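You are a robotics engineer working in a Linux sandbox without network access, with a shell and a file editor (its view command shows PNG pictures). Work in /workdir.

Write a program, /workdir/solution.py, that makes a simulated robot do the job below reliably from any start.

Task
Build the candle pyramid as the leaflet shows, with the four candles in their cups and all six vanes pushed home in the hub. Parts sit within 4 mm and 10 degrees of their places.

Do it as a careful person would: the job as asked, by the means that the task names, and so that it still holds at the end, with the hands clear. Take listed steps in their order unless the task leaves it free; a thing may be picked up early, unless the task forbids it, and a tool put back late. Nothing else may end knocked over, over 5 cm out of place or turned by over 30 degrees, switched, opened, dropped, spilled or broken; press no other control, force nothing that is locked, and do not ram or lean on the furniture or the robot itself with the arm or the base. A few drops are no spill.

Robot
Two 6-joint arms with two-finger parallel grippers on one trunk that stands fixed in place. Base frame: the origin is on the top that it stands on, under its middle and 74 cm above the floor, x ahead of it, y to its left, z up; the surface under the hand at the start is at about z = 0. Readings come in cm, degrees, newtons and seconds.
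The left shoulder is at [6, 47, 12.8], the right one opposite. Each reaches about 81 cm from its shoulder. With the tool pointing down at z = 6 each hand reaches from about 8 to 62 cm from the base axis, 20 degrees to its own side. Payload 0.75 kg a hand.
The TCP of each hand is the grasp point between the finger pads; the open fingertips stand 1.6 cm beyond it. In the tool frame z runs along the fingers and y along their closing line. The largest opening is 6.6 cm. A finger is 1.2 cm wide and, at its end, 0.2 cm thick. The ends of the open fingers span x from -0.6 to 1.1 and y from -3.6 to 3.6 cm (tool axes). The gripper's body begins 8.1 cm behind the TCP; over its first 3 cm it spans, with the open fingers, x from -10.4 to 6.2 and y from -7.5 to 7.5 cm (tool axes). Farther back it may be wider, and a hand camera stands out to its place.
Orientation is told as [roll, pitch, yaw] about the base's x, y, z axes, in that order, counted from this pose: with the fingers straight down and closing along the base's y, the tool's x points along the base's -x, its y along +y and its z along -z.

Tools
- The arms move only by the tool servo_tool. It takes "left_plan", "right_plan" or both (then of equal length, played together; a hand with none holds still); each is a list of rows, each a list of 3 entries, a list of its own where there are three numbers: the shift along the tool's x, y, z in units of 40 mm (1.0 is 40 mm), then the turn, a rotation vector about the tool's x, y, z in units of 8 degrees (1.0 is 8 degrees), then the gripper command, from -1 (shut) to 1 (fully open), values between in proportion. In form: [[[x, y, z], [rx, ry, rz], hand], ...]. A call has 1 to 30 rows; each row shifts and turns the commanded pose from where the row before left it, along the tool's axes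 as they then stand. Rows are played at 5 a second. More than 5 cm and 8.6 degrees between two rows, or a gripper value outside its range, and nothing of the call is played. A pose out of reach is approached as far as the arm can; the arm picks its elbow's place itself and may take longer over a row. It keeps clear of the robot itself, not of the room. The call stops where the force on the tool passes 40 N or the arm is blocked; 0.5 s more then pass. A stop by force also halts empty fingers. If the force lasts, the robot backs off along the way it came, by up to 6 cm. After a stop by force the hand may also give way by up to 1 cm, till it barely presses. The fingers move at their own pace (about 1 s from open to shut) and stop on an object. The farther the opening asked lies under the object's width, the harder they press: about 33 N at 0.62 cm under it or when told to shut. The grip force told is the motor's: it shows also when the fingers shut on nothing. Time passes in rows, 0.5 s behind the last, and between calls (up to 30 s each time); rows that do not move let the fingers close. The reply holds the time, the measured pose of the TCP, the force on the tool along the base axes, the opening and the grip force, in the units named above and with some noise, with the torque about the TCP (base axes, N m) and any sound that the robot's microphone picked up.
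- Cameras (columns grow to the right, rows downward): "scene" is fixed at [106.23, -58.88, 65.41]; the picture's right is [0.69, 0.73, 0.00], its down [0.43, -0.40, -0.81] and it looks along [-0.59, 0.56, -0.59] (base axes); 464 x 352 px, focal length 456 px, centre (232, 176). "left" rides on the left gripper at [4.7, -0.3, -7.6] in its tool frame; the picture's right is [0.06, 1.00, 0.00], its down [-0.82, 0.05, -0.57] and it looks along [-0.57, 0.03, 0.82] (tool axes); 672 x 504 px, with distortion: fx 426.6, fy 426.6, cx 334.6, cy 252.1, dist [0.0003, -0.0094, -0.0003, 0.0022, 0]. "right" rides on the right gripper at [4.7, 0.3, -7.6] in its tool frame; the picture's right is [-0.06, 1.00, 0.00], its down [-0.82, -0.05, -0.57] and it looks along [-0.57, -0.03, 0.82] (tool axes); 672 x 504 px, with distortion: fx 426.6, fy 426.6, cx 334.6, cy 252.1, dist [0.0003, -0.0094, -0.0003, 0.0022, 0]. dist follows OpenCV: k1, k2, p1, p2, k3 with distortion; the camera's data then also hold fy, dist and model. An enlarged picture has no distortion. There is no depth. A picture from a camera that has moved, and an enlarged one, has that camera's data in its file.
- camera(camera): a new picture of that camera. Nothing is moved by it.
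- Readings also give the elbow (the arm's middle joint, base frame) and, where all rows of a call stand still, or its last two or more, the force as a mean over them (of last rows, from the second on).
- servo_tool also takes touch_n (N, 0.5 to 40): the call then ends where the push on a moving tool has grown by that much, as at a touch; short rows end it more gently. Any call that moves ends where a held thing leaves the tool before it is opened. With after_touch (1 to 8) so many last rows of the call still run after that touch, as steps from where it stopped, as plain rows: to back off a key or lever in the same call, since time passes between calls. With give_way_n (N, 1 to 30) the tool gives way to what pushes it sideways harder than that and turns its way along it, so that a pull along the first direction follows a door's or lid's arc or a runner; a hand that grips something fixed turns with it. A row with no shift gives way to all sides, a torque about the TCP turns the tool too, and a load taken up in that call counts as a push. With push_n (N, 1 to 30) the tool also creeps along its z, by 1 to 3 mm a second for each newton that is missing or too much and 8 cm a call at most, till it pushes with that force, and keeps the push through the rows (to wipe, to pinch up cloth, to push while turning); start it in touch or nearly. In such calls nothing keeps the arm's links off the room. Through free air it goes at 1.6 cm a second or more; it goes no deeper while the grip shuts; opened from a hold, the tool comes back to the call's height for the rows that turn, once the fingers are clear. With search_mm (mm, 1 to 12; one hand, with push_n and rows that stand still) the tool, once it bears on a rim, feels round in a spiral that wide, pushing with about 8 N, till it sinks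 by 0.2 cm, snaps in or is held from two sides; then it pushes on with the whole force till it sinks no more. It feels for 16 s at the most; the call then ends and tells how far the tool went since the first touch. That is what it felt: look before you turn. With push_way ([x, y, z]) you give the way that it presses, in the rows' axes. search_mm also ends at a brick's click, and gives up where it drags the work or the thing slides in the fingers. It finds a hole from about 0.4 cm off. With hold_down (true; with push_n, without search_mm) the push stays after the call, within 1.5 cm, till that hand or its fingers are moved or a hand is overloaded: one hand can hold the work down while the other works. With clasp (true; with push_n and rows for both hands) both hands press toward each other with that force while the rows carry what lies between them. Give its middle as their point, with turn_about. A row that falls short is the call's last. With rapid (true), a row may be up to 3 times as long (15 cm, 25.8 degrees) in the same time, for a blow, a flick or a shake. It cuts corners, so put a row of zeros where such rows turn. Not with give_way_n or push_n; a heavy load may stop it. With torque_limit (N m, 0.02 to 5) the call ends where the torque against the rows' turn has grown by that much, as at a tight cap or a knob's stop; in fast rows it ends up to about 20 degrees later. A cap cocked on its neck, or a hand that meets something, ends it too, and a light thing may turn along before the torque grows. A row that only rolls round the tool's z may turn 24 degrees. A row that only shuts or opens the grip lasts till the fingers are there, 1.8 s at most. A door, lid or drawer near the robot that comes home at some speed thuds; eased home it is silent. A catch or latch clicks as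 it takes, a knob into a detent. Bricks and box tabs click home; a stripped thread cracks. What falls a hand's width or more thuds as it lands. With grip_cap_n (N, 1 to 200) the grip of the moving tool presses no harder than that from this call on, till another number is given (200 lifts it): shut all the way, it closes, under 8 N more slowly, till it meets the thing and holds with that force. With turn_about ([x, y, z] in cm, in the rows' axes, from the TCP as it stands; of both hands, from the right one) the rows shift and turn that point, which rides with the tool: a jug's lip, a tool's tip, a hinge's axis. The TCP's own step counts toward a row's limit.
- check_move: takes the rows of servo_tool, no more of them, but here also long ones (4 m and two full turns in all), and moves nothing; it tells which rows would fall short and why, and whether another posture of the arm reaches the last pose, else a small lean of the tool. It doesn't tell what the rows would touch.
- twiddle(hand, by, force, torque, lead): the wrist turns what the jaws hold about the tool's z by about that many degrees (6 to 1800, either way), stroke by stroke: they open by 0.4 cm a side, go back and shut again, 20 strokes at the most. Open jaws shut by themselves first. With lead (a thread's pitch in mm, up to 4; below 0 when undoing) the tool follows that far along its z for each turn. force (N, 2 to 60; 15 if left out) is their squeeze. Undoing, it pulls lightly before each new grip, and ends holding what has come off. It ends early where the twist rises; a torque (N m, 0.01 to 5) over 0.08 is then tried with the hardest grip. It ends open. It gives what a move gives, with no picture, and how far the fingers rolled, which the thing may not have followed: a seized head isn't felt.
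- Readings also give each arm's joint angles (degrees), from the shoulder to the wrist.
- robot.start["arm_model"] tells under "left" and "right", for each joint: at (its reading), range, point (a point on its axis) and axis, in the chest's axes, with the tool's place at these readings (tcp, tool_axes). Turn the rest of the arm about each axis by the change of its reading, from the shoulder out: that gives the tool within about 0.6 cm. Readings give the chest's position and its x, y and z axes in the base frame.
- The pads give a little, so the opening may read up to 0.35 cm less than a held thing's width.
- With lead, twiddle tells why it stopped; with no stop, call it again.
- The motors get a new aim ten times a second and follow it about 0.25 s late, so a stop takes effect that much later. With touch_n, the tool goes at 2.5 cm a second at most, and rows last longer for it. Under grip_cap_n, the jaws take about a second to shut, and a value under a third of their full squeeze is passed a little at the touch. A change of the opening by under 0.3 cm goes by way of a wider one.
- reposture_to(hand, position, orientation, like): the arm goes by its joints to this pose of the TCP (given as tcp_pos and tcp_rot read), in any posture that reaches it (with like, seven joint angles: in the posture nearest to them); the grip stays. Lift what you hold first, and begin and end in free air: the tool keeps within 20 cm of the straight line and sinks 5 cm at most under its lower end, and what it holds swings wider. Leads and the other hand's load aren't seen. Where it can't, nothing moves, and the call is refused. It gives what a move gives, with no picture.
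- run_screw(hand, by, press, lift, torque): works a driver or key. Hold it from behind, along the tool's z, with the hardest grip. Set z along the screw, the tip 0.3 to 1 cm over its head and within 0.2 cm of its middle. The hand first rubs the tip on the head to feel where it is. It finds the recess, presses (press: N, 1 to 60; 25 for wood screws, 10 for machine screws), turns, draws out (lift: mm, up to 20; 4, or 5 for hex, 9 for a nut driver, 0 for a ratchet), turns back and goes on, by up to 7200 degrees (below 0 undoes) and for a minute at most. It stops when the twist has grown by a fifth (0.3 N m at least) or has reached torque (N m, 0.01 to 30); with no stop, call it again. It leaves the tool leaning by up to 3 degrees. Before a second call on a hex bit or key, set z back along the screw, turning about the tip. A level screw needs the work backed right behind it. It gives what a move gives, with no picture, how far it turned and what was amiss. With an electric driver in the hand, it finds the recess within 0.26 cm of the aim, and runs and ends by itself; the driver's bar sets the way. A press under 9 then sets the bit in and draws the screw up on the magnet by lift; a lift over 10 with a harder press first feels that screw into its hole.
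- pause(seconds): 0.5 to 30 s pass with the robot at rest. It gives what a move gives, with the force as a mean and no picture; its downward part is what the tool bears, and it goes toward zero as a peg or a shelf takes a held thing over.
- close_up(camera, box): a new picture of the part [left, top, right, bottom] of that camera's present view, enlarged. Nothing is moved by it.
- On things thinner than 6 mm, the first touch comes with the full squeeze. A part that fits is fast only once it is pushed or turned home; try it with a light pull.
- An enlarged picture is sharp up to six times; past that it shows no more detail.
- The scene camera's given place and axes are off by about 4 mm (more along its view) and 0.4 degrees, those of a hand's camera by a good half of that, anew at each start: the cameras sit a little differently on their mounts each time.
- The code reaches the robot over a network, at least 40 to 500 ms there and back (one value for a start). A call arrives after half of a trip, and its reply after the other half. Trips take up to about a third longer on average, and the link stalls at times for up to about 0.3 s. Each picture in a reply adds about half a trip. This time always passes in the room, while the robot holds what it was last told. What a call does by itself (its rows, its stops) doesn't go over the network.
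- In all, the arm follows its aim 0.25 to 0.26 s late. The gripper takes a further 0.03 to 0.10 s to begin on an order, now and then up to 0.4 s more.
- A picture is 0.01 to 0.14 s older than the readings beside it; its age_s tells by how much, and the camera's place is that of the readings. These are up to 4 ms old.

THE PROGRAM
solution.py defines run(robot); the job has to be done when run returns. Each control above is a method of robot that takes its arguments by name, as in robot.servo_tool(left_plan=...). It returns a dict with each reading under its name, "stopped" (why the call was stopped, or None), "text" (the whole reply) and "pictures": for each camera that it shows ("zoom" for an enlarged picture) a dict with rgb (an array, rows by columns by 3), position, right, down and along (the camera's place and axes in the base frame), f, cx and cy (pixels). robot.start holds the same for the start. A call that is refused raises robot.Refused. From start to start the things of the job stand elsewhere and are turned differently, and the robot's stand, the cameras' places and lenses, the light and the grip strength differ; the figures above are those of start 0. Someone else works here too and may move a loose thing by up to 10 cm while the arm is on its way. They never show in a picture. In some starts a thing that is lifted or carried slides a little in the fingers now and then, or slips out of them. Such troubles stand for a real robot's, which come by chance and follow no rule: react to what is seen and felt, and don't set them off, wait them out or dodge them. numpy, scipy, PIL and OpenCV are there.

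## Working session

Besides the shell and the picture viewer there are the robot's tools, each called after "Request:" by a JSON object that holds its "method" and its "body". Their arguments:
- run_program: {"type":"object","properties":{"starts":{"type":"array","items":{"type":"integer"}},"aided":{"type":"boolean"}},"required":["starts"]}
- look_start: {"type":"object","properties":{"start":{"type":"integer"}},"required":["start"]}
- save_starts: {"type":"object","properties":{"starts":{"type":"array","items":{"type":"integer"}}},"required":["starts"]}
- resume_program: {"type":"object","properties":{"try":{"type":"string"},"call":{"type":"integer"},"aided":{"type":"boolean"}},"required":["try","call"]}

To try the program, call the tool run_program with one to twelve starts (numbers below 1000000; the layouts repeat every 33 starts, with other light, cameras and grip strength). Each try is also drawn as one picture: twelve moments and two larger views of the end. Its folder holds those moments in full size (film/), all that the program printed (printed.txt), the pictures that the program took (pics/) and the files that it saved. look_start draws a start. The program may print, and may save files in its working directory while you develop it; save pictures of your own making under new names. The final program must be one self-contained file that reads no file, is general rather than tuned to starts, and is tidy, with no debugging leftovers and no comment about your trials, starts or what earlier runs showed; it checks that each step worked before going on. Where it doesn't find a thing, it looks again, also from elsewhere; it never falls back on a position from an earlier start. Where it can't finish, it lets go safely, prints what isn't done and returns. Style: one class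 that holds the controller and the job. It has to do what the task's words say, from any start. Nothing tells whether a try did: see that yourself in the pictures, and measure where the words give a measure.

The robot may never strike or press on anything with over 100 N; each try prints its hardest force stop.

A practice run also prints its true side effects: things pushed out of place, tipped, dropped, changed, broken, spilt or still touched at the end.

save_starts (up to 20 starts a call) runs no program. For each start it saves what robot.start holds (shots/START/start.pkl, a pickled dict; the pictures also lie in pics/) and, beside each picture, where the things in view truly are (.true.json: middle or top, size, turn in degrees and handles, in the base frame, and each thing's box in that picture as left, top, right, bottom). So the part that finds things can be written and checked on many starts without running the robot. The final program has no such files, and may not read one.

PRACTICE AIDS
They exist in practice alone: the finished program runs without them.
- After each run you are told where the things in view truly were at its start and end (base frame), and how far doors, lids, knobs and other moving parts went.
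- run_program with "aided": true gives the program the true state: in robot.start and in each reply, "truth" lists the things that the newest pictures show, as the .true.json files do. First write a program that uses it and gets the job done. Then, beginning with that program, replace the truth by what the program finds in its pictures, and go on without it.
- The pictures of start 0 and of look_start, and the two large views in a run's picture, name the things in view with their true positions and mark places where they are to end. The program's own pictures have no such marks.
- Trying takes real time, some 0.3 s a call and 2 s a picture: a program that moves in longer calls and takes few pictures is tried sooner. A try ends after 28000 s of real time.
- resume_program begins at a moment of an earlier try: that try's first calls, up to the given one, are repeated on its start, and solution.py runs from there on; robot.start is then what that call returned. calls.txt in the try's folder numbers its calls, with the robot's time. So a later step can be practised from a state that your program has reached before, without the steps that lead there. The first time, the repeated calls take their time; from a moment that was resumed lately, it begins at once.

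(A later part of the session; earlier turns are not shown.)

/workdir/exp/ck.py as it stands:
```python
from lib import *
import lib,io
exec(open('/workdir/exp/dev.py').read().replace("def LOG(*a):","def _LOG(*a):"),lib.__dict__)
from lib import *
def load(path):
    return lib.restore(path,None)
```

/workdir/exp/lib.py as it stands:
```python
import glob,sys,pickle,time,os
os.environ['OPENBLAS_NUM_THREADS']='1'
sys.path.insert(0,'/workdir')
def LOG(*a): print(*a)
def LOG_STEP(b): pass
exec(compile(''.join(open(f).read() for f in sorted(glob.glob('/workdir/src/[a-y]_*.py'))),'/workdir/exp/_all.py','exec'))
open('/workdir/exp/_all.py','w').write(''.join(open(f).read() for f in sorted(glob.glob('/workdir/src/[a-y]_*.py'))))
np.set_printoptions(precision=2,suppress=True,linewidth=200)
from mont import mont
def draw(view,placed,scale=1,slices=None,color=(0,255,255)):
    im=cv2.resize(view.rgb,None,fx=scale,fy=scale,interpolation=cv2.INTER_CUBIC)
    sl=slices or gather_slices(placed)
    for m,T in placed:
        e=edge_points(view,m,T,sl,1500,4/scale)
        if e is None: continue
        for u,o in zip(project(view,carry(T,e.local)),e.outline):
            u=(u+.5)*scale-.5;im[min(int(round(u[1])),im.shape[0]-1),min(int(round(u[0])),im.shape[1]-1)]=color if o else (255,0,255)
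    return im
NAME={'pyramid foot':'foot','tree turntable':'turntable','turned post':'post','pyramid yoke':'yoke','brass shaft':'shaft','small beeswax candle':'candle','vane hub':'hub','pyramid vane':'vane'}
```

```bash
cd /workdir; ls; cat exp/seqA.out exp/seqB.out | tail -80; wc src/*
```

```text
__pycache__
build.sh
exp
final.sh
m.png
m2.png
m_scene.png
mont.py
pics
resume.txt
runs
shots
solution.py
src
src_v1
src_v2
src_v3
start0
tr.py
1 yoR12>k-33 yoL7>! yoL6> tuR2* poR5* poR2 yoL1 shR3 caL5 caR1 caR0> caL0 caR0 huR1 vaL0 vaL0 -70 vaL0 -70 vaL0 vaL2 -70 vaL1 96s 137MB 
3 yoR4> tuR0 poR2 poR2 yoR1 shR3 caR0> caL0 caR0 caR3 caR0 huR1 vaL0 -60 vaL0 -60 vaL0 -60 vaL0 -60 vaL0 -60 vaL1 64s 138MB 
5 yoL5>h tuR1 poR2 poR2 yoL1 shR3 caR0> caL1 caR1 caR2 caR0 huR1 vaL0 vaL0 vaL3 +70 vaL0 +70 vaL1 +70 vaL0 60s 146MB 
7 tuR0 poR2 poR2 yoL5k-10 shR3 caR0> caL2 caR2 caR1 caR0 huR1 vaL0 vaL1 -60 vaL0 -60 vaL1 -60 vaL0 -60 vaL0 64s 154MB 
9 tuR0 poR2 poR2 yoR7k-33 shR3 caR0> caL1 caR0> caL2 caR0 caR0 huR1 vaL0 vaL1 -70 vaL0 vaL2 -70 vaL1 -70 vaL0 84s 154MB 
11 tuR1 poR2 poR2 yoL5k18 shR3 caR0> caL2 caR1 caR2 caR0 huR1 vaL0 vaL0 -60 vaL0 -60 vaL1 -60 vaL0 -60 vaL0 58s 154MB 
13 tuR0 poR2 poR2 yoL2 shR3 caR0> caL2 caR0 caR2 caR0 huR1 vaL0 vaL1 -60 vaL0 -60 vaL1 -60 vaL0 -60 vaL0 65s 169MB 
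28 foot-14 0.0 yoL2> yoR4> tuR1 poR3 poR2 yoR3 shR3 caR3 caR1> caL0 caR1 caR1 huR1 vaL1 -60 vaL1 -60 vaL1 -60 vaL1 -60 vaL2 -60 vaL3 151s 144MB 
30 yoL14>k-10h tuR0 poR2 poR2 yoL1 shR3 caR0> caL2 caR1 caR2 caR0 huR1 vaL0 vaL0 -70 vaL0 vaL0 -70 vaL1 -70 vaL1 58s 144MB 
32 tuR2 poR2 poR2 yoL7k33 shR3 caR0> caL2 caR2 caR2 caR0 huR1 vaL0 vaL0 -70 vaL0 vaL3 -70 vaL1 -70 vaL1 63s 144MB 
29 tuR1 poR2 poR2 yoL3k10 shR3 caR0> caL1 caR1 caR2 caR0 huR1 vaL0 vaL1 vaL1 -70 vaL1 -70 vaL1 -70 vaL0 56s 150MB 
31 tuR0 poR2 poR2 yoL3k10 shR3 caL5 caR2 caR1 caR0 huR1 vaL0 vaL0 -70 vaL0 vaL0 -70 vaL1 -70 vaL1 48s 150MB 
0 tuR0 poR2 poR2 yoL1 shR3 caR0> caL2 caR1 caR1 caR0 huR1 vaL0 vaL1 -60 vaL0 -60 vaL0 -60 vaL0 -50 vaL0 61s 164MB 
2 tuR3 poR3 poR2 yoL7k33 shR3 caR6> caL1 caR6> caL3 caR1 caR0 huR1 vaL0 vaL0 -70 vaL0 vaL2 -70 vaL1 -70 vaL1 119s 164MB 
4 yoL4>h tuR1 poR2 poR2 yoL1 shR3 caR1> caL1 caR2 caR0 caR0 huR1 vaL0 vaL0 -70 vaL0 -60 vaL0 -70 vaL0 -50 vaL0 83s 164MB 
   247   1372  10631 src/a_geom.py
    88    658   4203 src/a_kin.py
   319   2321  16474 src/a_parts.py
   193   1368   9973 src/b_view.py
   214   1427  10852 src/c_fit.py
   167    998   8747 src/d_state.py
   290   2028  17185 src/e_look.py
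   208   1653  13486 src/f_plan.py
   155    988   8333 src/g_move.py
   135    813   7365 src/h_find.py
   251   1643  14657 src/i_hand.py
   274   1735  15324 src/j_job.py
     8      9    125 src/z_run.py
  2549  17013 137355 total
```

```bash
cd /workdir/exp; ps aux | grep seq.py | head; cat t28.py; timeout 500 python3 t28.py 2>&1 | tail -30
```

```text
agent    11364  0.0  0.0   4320  2656 ?        S    05:20   0:00 grep seq.py
import sys; sys.argv=['x']
exec(open('seq.py').read())
import ck
os.chdir('/workdir/exp')
b=ck.load(sorted(glob.glob('../runs/033_start94/ck_0301*'))[0]); b.__class__=Ideal; b.robot=R(); b.robot.Refused=Trouble; t0=time.time()
lib.LOG_STEP=lambda b:0; lib.LOG=lambda *a:0; b.prepared.append(FOOT); import collections; b.reply=collections.defaultdict(float)
for p in b.parts: p.failures=0
b.build(); print(' '.join(OUT), time.time()-t0)
caR2 caL2 caR1 caR2 huR1 vaL1 +50 vaL1 +60 vaL1 +70 vaL2 +60 vaL1 +60 vaL2 292.63385939598083
```

```bash
cd /workdir; cat src/d_state.py src/e_look.py
```

```text
# ---------------------------------------------------------------- the controller and the job

PLAY = spread(.04, .15)  # what the model of an arm leaves unexplained
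BACK_OFF = 4.5  # from how far the open hand comes straight at a part
DETOUR = 4.  # the cost of putting a part down and taking it again
SKEWS = [0] + [sign * angle for angle in (10, 18, 26, 33, 40, 47) for sign in (-1, 1)]  # of the fingers to a part
PINS = (TURNTABLE, SHAFT), (POST, YOKE), (YOKE, SHAFT), (SHAFT, HUB)  # the latter keeps the former in its seat
LIFTS = np.array([(0, -7, 3, 0, 4, 0), (0, -16, 6, 0, 10, 0), (0, -30, 12, 0, 15, 0), (0, -35, 35, 0, 0, 0)])


class Trouble(Exception):
    """A step did not work."""


class PyramidBuilder:
    """Keeps track of every body with a Kalman filter, plans and makes the moves, and does the job's steps.

    The bodies form a tree. Each has a pose in its parent's axes and six errors in the filter: shift and turn in
    its own axes, or, for an arm, the offsets of its joint readings."""

    def __init__(self, robot):
        self.robot, self.random = robot, np.random.default_rng(0)
        self.bodies, self.doubt = [], np.zeros((0, 0))
        self.scene = self.add_camera('scene', None, np.eye(4), spread((.3, .3, .6), .4))
        self.left, self.right = self.arms = [self.add_arm(name, side) for name, side in (('left', 1), ('right', -1))]
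        self.board = self.add_body('board', None, shift(54), spread((3, 5, .03), (.03, .03, 1.5)), board_model())
        self.stand = self.add_body('stand', None, shift(31), PLAY, stand_model())
        self.parts = []
        for sort in KINDS:
            for _ in range(sort.count):
                self.parts.append(self.add_body(sort.name, self.board, np.eye(4), PLAY, sort.model, sort))
        self.foot, self.hub = (self.of_kind(sort)[0] for sort in (FOOT, HUB))
        self.seats, self.refuted, self.prepared, self.wished = [], [], [], None
        self.straightened, self.last_trouble = 0, None
        self.read(robot.start)

    # ------------------------------------------------------------ where everything is

    def add_body(self, name, parent, local, doubt, model=None, sort=None):
        size = len(self.doubt)
        body = Record(name=name, parent=parent, local=local, model=model, kind=sort, known=sort is None, arm=None,
                      seat=None, stuck_in=None, finder=None, failures=0, relays=0, shunned=[],
                      columns=slice(size, size + 6))
        self.bodies.append(body)
        self.doubt = np.pad(self.doubt, (0, 6))
        self.doubt[size:, size:] = doubt
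        return body

    def add_camera(self, name, parent, carrier, doubt):
        picture = self.robot.start['pictures'][name]
        camera = self.add_body(name, parent, inverse(carrier) @ picture_pose(picture), doubt)
        camera.lens = make_view(picture)
        return camera

    def add_arm(self, name, side):
        start = self.robot.start
        arm = Record(name=name, side=side, offsets=np.zeros(6), q=read_joints(start, name), opening=6.6,
                     held=None, release=WIDEST, bias=np.zeros(6), adrift=True,
                     shoulder=np.add(start['chest position'], start['arm_model'][name]['point'][1]))
        arm.base = self.add_body('base', None, np.eye(4), spread(.3, .4))
        arm.flange = self.add_body('flange', arm.base, np.eye(4), np.diag(np.radians([1.5, 1, 1, 3, 3, 4]) ** 2))
        arm.flange.arm = arm
        arm.hand = self.add_body('hand', arm.flange, np.eye(4), PLAY)
        arm.camera = self.add_camera(name, arm.hand, read_pose(start, name), spread((.15, .15, .5), .25))
        return arm

    def of_kind(self, sort):
        return [body for body in self.parts if body.kind is sort]

    def place(self, body):
        """A body's pose in the base frame."""
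        return np.eye(4) if body is None else self.place(body.parent) @ body.local

    def relative(self, body, other):
        """A body's pose in another's axes."""
        return inverse(self.place(other)) @ self.place(body)

    def rates(self, body):
        """How a body moves in the base frame with each of the filter's errors."""
        rates = np.zeros((6, len(self.doubt)))
        while body is not None:
            arm = body.arm
            own = joint_twists(joint_frames(arm.shoulder, arm.q + arm.offsets)) if arm else twists(body.local)
            rates[:, body.columns] = twists(self.place(body.parent)) @ own
            body = body.parent
        return rates

    def relative_rates(self, body, other):
        return twists(inverse(self.place(body))) @ (self.rates(body) - self.rates(other))

    def spot_rates(self, body, other, spot):
        """How a body moves against another at a spot, in the base frame."""
        return np.c_[np.eye(3), -cross(spot, np.eye(3)).T] @ (self.rates(body) - self.rates(other))

    def put(self, body, parent, local, doubt):
        """Forgets what was known of a body, and takes it to be here."""
        body.parent, body.local, body.known = parent, local, True
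        self.doubt[body.columns] = self.doubt[:, body.columns] = 0
        self.doubt[body.columns, body.columns] = doubt

    def attach(self, body, parent):
        """From now on a body moves with this parent."""
        change = np.eye(len(self.doubt))
        change[body.columns] = self.relative_rates(body, parent)
        self.doubt = change @ self.doubt @ change.T
        body.local, body.parent = self.relative(body, parent), parent

    def loosen(self, body, doubt):
        self.doubt[body.columns, body.columns] += doubt

    def correct(self, gain, step, certainty):
        """Takes in a measurement that is told in units of its own prior spread."""
        self.doubt -= gain @ (np.eye(len(step)) - np.linalg.inv(np.eye(len(step)) + certainty)) @ gain.T
        self.doubt = (self.doubt + self.doubt.T) / 2
        errors = gain @ step
        for body in self.bodies:
            if body.arm:
                body.arm.offsets += np.degrees(errors[body.columns])
                body.local = tool_pose(body.arm.shoulder, body.arm.q + body.arm.offsets)
            else:
                body.local = body.local @ nudge(errors[body.columns])

    def assume(self, rates, miss, noise):
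        """Takes in that something which changes at these rates with the filter's errors is off by miss."""
        root = np.sqrt(rates @ self.doubt @ rates)
        self.correct((self.doubt @ rates / root)[:, None], np.array([miss * root / (root ** 2 + noise ** 2)]),
                     np.array([[(root / noise) ** 2]]))

    def read(self, reply):
        """Takes in a reply's readings. The tool's pose is told more finely than the joints, so both are used."""
        self.reply = reply
        for arm in self.arms:
            q = read_joints(reply, arm.name)
            frames = joint_frames(arm.shoulder, q)
            weights = np.r_[np.full(3, 100.), np.full(3, 1300.)]
            rates = weights[:, None] * (twists(inverse(frames[-1])) @ joint_twists(frames))
            misses = weights * offset(frames[-1], read_pose(reply, arm.name))
            self.set_joints(arm, q + np.degrees(np.linalg.solve(rates.T @ rates + 1700. ** 2 * np.eye(6), rates.T @ misses)))
            arm.gap = max(round(float(reply[arm.name + '_finger_gap']), 2), 0.)
            arm.hand.model = fingers_model(arm.gap)
        return reply

    def set_joints(self, arm, q):
        """Puts an arm into a posture; what was learnt of its play fades with the change."""
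        kept, columns = np.exp(-norm(q - arm.q) / 25), arm.hand.columns
        self.doubt[columns] *= kept
        self.doubt[:, columns] *= kept
        self.loosen(arm.hand, PLAY * (1 - kept ** 2))
        arm.hand.local = nudge(kept * offset(np.eye(4), arm.hand.local))
        arm.q, arm.flange.local = q, tool_pose(arm.shoulder, q + arm.offsets)

    def arm_solids(self, arm, q=None):
        """An arm's links and gripper as they are, or in another posture."""
        frames = [arm.base.local @ T for T in joint_frames(arm.shoulder, (arm.q if q is None else q) + arm.offsets)]
        return [(UPPER_ARM_MODEL, frames[1]), (FOREARM_MODEL, frames[3]),
                (gripper_model(round(arm.gap, 1)), frames[6] @ arm.hand.local)]

    def other(self, arm):
        return self.left if arm is self.right else self.right

    def solids(self, without=()):
        """The models and poses of all that is known, but for some bodies or arms."""
        things = [body for body in [self.board, self.stand] + self.parts if body.known and body not in without]
        return ([(body.model, self.place(body)) for body in things]
                + [solid for arm in self.arms if arm not in without for solid in self.arm_solids(arm)])

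    # ------------------------------------------------------------ looking

    def picture(self, camera, points=None):
        """A new view, enlarged round some points where that shows them better."""
        lens, zoom = camera.lens, 1
        if points is not None:
            points = carry(inverse(self.place(camera)), points)
            pixels = project(lens, points)
            low, high = np.clip((pixels.min(0), pixels.max(0)), 0, lens.size)
            zoom = min(6., (lens.size / (high - low + 1)).min(), FINEST * np.median(points[:, 2]) / lens.f)
        if zoom > 1.3:
            half = lens.size / zoom / 2
            middle = np.clip((low + high) / 2, half, lens.size - half)
            reply = self.robot.close_up(camera=camera.name, box=np.r_[middle - half, middle + half].tolist())
        else:
            reply = self.robot.camera(camera=camera.name)
        view = make_view(reply['pictures']['zoom' if zoom > 1.3 else camera.name])
        self.find_cast(view, camera)
        return view

    def find_cast(self, view, camera):
        """Tells a picture's colour cast from the board."""
        eye = inverse(self.place(camera))
        grid = np.stack(np.meshgrid(np.arange(-15, 16, 1.5), np.arange(-39, 40, 1.5), BOARD_TOP + .05), -1).reshape(-1, 3)
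        points = carry(eye @ self.place(self.board), grid)
        points = points[inside(view, project(view, points)) & (points[:, 2] > 3)]
        points = points[::len(points) // 200 + 1]
        if len(points) > 30:
            points = points[~hidden(points, gather_slices([(model, eye @ T) for model, T in self.solids()]))]
        if len(points) > 30:
            columns, rows = project(view, points).astype(int).T
            camera.lens.cast = np.median(tints(cv2.blur(view.rgb, (3, 3))[rows, columns]), 1) - BOARD_TINTS
        view.cast = camera.lens.cast

    def panorama(self):
        """The scene camera's view, put together from enlarged pictures where it shows the work place."""
        wide, zoom = self.picture(self.scene), 3
        view = enlarged(wide, zoom)
        grid = np.stack(np.meshgrid(np.arange(-24, 23, 2), np.arange(-46, 47, 2), (0, 6)), -1).reshape(-1, 3)
        pixels = project(wide, carry(self.relative(self.board, self.scene), grid))
        tile = wide.size / (zoom + 1)
        for corner in tile * [(i, j) for i in range(zoom + 1) for j in range(zoom + 1)]:
            if ((pixels > corner) & (pixels < corner + tile)).all(1).sum() > 8:
                reply = self.robot.close_up(camera='scene', box=np.r_[corner, corner + tile].tolist())
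                paste(view, make_view(reply['pictures']['zoom']))
        return view

    def hiders(self, camera, model, without):
        """A function that gives the slices that may hide a model, for each pose of it in the camera's axes."""
        eye = inverse(self.place(camera))
        others = [(other, eye @ T) for other, T in self.solids(without)]
        spheres = np.array([carry(T, other.middle) for other, T in others]), np.array([m.radius for m, _ in others])

        def slices(T):
            middle = carry(T, model.middle)
            along = np.clip(spheres[0] @ unit(middle), 0, norm(middle))
            near = norm(spheres[0] - along[:, None] * unit(middle), axis=1) < spheres[1] + model.radius
            return gather_slices([(model, T)] + [solid for solid, close in zip(others, near) if close])
        return slices

    def try_fit(self, view, camera, body, group=None, slack=0.):
        """Fits a body to a view, within what the filter and some slack leave open; take_fit accepts the result.

        With a group of bodies, these are fitted in its stead, as one thing that goes with it."""
        model = joined([(member.model, self.relative(member, body)) for member in group]) if group else body.model
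        rates, T = self.relative_rates(body, camera), self.relative(body, camera)
        slices = self.hiders(camera, model, (group or [body]) + [arm for arm in self.arms if body is arm.hand])
        edges = edge_points(view, model, T, slices(T), 80)
        if edges is None:
            return None
        doubt = self.doubt.copy()
        doubt[body.columns, body.columns] += slack
        root = np.linalg.cholesky(rates @ doubt @ rates.T + fit_noise(view, edges.local, T) * (60 if group else 1))
        result = fit(view, model, T, root, slices, self.random)
        if result:
            result.body, result.slack, result.gain = body, slack, np.linalg.solve(root, rates @ doubt).T
        return result

    def take_fit(self, result):
        self.loosen(result.body, result.slack)
        self.correct(result.gain, result.z, result.certainty)

    def slack(self, body):
        """How a part may have moved unnoticed: in the fingers, in its seat, or on what it lies on."""
        if body.parent.name == 'hand':
            frame, doubt = inverse(body.local) @ shift(.3, 0, 1), spread((.3, .06, .3), (2, 6, 2))
        elif body.seat:
            frame, doubt = inverse(self.place(body)) @ self.home(body.seat), spread((.2, .2, .12), (2.5, 2.5, 8))
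        else:
            frame = inverse(self.place(body)) @ shift(*carry(self.place(body), body.model.middle))
            doubt = spread((.4, .4, .08), (1.5, 1.5, 4))
        return twists(frame) @ doubt @ twists(frame).T

    def stir(self, body, share):
        """Allows for a share of a part's slack since it was last seen. One that stands in a seat stays down in it."""
        self.loosen(body, share * self.slack(body))
        if body.seat and body.kind is not VANE:
            miss = carry(self.home(body.seat), body.model.middle) - self.middle(body)
            self.assume(self.spot_rates(body, self.foot, self.middle(body))[2], miss[2], .08)

    def track(self, view, camera, body):
        """Follows a body in a view, with more and more slack if it fits badly where it should be.

        True: seen; False: not there; None: this view cannot tell."""
        best = self.try_fit(view, camera, body)
        if best is None or best.length < 2.5 or (best.share < .3 and best.sway > 8):
            return None
        for scale in (.15, 1, 6) if body.kind and best.share > .25 and best.length > 5 else ():
            if best.score < .82 or norm(best.z) > 4:
                result = self.try_fit(view, camera, body, slack=scale * self.slack(body))
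                gained = result and result.score - best.score + .03 * max(norm(best.z) - 3, 0)
                if result and result.length > .75 * best.length and result.score > .7 and gained > .07:
                    taken = body.parent is self.board and self.overlaps(body, self.relative(camera, self.board) @ result.pose)
                    best = best if taken else result
        if best.score < .64:
            return False if best.share > .3 else None
        self.take_fit(best)
        return True

    def look(self, camera, bodies, points=None):
        """Takes a picture of some bodies, or of these points of them, and follows them in it."""
        if points is None:
            points = np.concatenate([carry(self.place(body), body.model.corners) for body in bodies])
        view = self.picture(camera, np.concatenate([points + way for way in (*np.eye(3), *-np.eye(3))]))
        return [self.track(view, camera, body) for body in bodies]

    def overlaps(self, body, T):
        """Whether a part with this pose in the board's axes would be where a known one is."""
        dots = carry(self.place(self.board) @ T, body.model.dots[::4])
        return any((distances(boxes([(other.model, self.place(other))]), dots) < .7).mean() > .4
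                   for other in self.parts if other.known and other is not body)

    def ground_under(self, points):
        """The height of the table, the board or the foot under points that are given in the board's axes."""
        on_foot = self.foot.known & (norm(points[..., :2] - self.foot.local[:2, 3], axis=-1) < FOOT_RADIUS)
        return np.where(on_foot, BOARD_TOP + FOOT_TOP, BOARD_TOP * (np.abs(points[..., :2]) < (16.5, 41)).all(-1))

    def unexplained(self, view, camera, sort, region):
        """Lines of sight (board's axes) to patches in a kind's colour that no known thing accounts for."""
        board = self.relative(self.board, camera)
        corners = carry(board, region)
        distance = np.median(np.maximum(corners[:, 2], 10))
        part = window(view, project(view, corners), 0, min(1, 7 * distance / view.f))
        if part is None:
            return []
        spots = colour_spots(part, sort.material, sort.mark_size * part.f / distance)
        eye, rays = inverse(board)[:3, 3], sight_lines(part, spots) @ board[:3, :3]
        spots = eye + rays * ((BOARD_TOP + 1.5 - eye[2]) / np.minimum(rays[:, 2], -.05))[:, None]
        wanted = ((spots[:, :2] > region.min(0)[:2]) & (spots[:, :2] < region.max(0)[:2])).all(1)
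        known = [(FITTINGS_MODEL if body is self.foot and self.seats and sort.material != DARK else body.model,
                  self.relative(body, camera)) for body in self.parts + [self.stand] if body.known]
        wanted[wanted] = ~hidden(carry(board, spots + 2.5 * rays)[wanted], gather_slices(known))
        return unit(distinct(spots[wanted], 1, sort.mark_size, 24) - eye) if wanted.any() else []

    def guesses(self, view, camera, sort, ray, tumbled):
        """The best rough poses (board's axes) of a part whose mark is on a line of sight, with their scores."""
        board = self.relative(self.board, camera)
        eye = inverse(board)[:3, 3]
        spot = carry(board, eye + ray * (BOARD_TOP + 1.5 - eye[2]) / ray[2])
        scale = min(1., 11 * spot[2] / view.f)
        part = window(view, project(view, spot[None]), (2 * sort.model.radius + 2) * view.f / spot[2], scale)
        if part is None:
            return []

        def rate(rotations):
            poses = [T for R in rotations for T in resting_poses(sort, eye, ray, R, self.ground_under)]
            rated = sorted([(*rough_score(part, sort.model, board @ T), T[2, 3]) for T in poses], key=lambda row: -row[0])
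            return [(score, at_height(inverse(board) @ T, eye, height)) for score, T, height in rated[:16]]

        if not tumbled:
            step = np.clip(110 / sort.model.radius, 12, 20)
            return rate([turn(EZ, a) @ R for R in sort.rests for a in np.arange(0, sort.period, step)])[:4]
        rotations = [turn(EZ, a) @ turn(EY, np.degrees(np.arccos(b))) @ turn(EZ, c)
                     for a, b, c in self.random.uniform((0, -1, 0), (360, 1, 360), (2000, 3))]
        rated = rate([R for R in rotations if can_lie(sort.model, R)][:500])
        for count, angle in ((16, 13), (8, 7)):
            rated = rate([turn(self.random.normal(size=3), angle * (k > 0)) @ T[:3, :3]
                          for _, T in rated[:count] for k in range(16)])
        return rated[:4]

    def try_place(self, view, camera, body, T, free, wide=False):
        """Fits a part from a rough pose in the board's axes, flat on what it lies on or free to tilt."""
        doubt = spread((.7, .7, .15), (13, 13, 10)) if free else spread((.6, .6, .03), (.3, .3, 7))
        if wide:
            along = T[:2, :3] @ np.cov(body.model.corners.T) @ T[:2, :3].T
            doubt[:2, :2] += .12 * along
        axes = twists(inverse(T) @ shift(*carry(T, body.model.middle)))
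        self.put(body, self.board, T, axes @ doubt @ axes.T)
        result = self.try_fit(view, camera, body)
        body.known = False
        if result and result.share > .25 and can_lie(body.model, self.relative(camera, self.board) @ result.pose):
            eye = self.relative(camera, self.board)
            result.place, result.free = eye @ result.pose, free or abs(T[2, :3]).max() < .99
            if free:
                result.place[:3, 3] = grounded(body.model, result.place, eye[:3, 3], self.ground_under)
            else:
                yaw = np.degrees(rotation_vector(result.place @ inverse(T))[2])
                result.place = at_height(pose(turn(EZ, yaw) @ T[:3, :3], result.place[:3, 3]), eye[:3, 3], T[2, 3])
            return result

    def polish(self, view, camera, body, T, free):
        """Fits a part again and again from a rough pose, in the end free to tilt if that fits clearly better."""
        best = self.try_place(view, camera, body, T, free, wide=True)
        for free in (free, True, True, True):
            if not best or best.score < .42:
                break
            result = self.try_place(view, camera, body, best.place, free)
            if result and result.score > best.score + (.05 if free and not best.free else -.01):
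                best = result
            elif free:
                break
        return best

    def doubt_level(self, body, camera):
        """Near the board's rim, one camera cannot tell how high a part lies, and so how far away."""
        if np.ptp(self.ground_under(carry(body.local, body.model.middle) + 3 * np.r_[np.eye(3), -np.eye(3)])):
            sight = np.r_[unit(self.relative(camera, body)[:3, 3] - body.model.middle), 0, 0, 0]
            self.loosen(body, np.outer(sight, sight))

    def settle(self, body):
        """Lifts a loose part out of the level ground that it seems to reach into."""
        points = carry(body.local, body.model.corners)
        levels = self.ground_under(points)
        sunk = levels[0] - points[:, 2].min()
        if sunk > .1 and not np.ptp(levels):
            body.local = shift(z=sunk) @ body.local
            self.loosen(body, spread(sunk, 0))

    def adopt(self, view, camera, sort, results, least):
        """Takes the best fits that do not overlap for missing parts of a kind."""
        for result in sorted(filter(None, results), key=lambda result: -result.score):
            body = next(iter(self.missing(sort)), None)
            refuted = any(was is sort and by is camera and norm(carry(result.place, sort.model.middle) - place) < 2
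                          for was, by, place in self.refuted)
            if body and result.score > (.88 if refuted else least) and not self.overlaps(body, result.place):
                result = self.try_place(view, camera, body, result.place, result.free)
                if result and result.score > least - .06:
                    body.known, body.finder = True, camera
                    self.take_fit(result)
                    self.doubt_level(body, camera)
                    LOG(body.name, 'adopt', result.free, round(result.score, 2)) if result.free or result.score < .84 else 0

    def missing(self, sort):
        return [body for body in self.of_kind(sort) if not body.known]

    def search(self, view, camera, sort, region, thorough=True):
        """Looks for the missing parts of a kind in a region that is given in the board's axes."""
        results = []
        for tumbled, least in ((False, .8), (True, .68))[:1 + thorough]:
            missing = self.missing(sort)
            if missing:
                rays = self.unexplained(view, camera, sort, region)[:6 if tumbled else None]
                guesses = [guess for ray in rays for guess in self.guesses(view, camera, sort, ray, tumbled)]
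                guesses = sorted(guesses, key=lambda guess: -guess[0])[:3 * len(missing) + 6]
                results += [self.polish(view, camera, missing[0], T, tumbled) for _, T in guesses]
                self.adopt(view, camera, sort, results, least)

    def find_stand(self, view):
        """Fits the leaflet's stand from several places along the board, as its panels look much like its rim."""
        def fit_from(T):
            self.put(self.stand, None, T, spread((2.5, 2.5, .1), (.2, 1, 5)))
            return self.try_fit(view, self.scene, self.stand)

        best = max(filter(None, (fit_from(shift(31, y)) for y in range(-16, 21, 4))), key=lambda fit: fit.score, default=None)
        T = best and self.place(self.scene) @ best.pose
        result = best and fit_from(shift(*T[:2, 3]) @ spin(EZ, heading(T[:3, 0])))
        if not result or result.score < .45:
            raise Trouble("the leaflet's stand is not to be found")
        self.take_fit(result)

    def survey(self):
        """Finds the board, the leaflet's stand and the parts in the scene camera's pictures."""
        view = self.panorama()
        small = window(view, np.array([(0, 0), view.size]), 0, .5)
        stores = joined([(sort.model, T) for sort in KINDS for T in STORES.get(sort.name, [])])
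        for self.board.model, shown in ((stores, view), (self.board.model, small)):
            result = self.try_fit(shown, self.scene, self.board)
            if result:
                self.take_fit(result)
                self.loosen(self.board, spread((.3, .3, 0), (0, 0, .3)))
        self.find_stand(small)
        self.find_cast(view, self.scene)
        for sort in KINDS:
            results = [self.try_place(view, self.scene, body, T, False)
                       for body in self.missing(sort)[:1] for T in STORES.get(sort.name, [])]
            self.adopt(view, self.scene, sort, results, .58)
        for thorough in (False, True):
            for sort in KINDS:
                self.search(view, self.scene, sort, WORK_PLACE, thorough)
```

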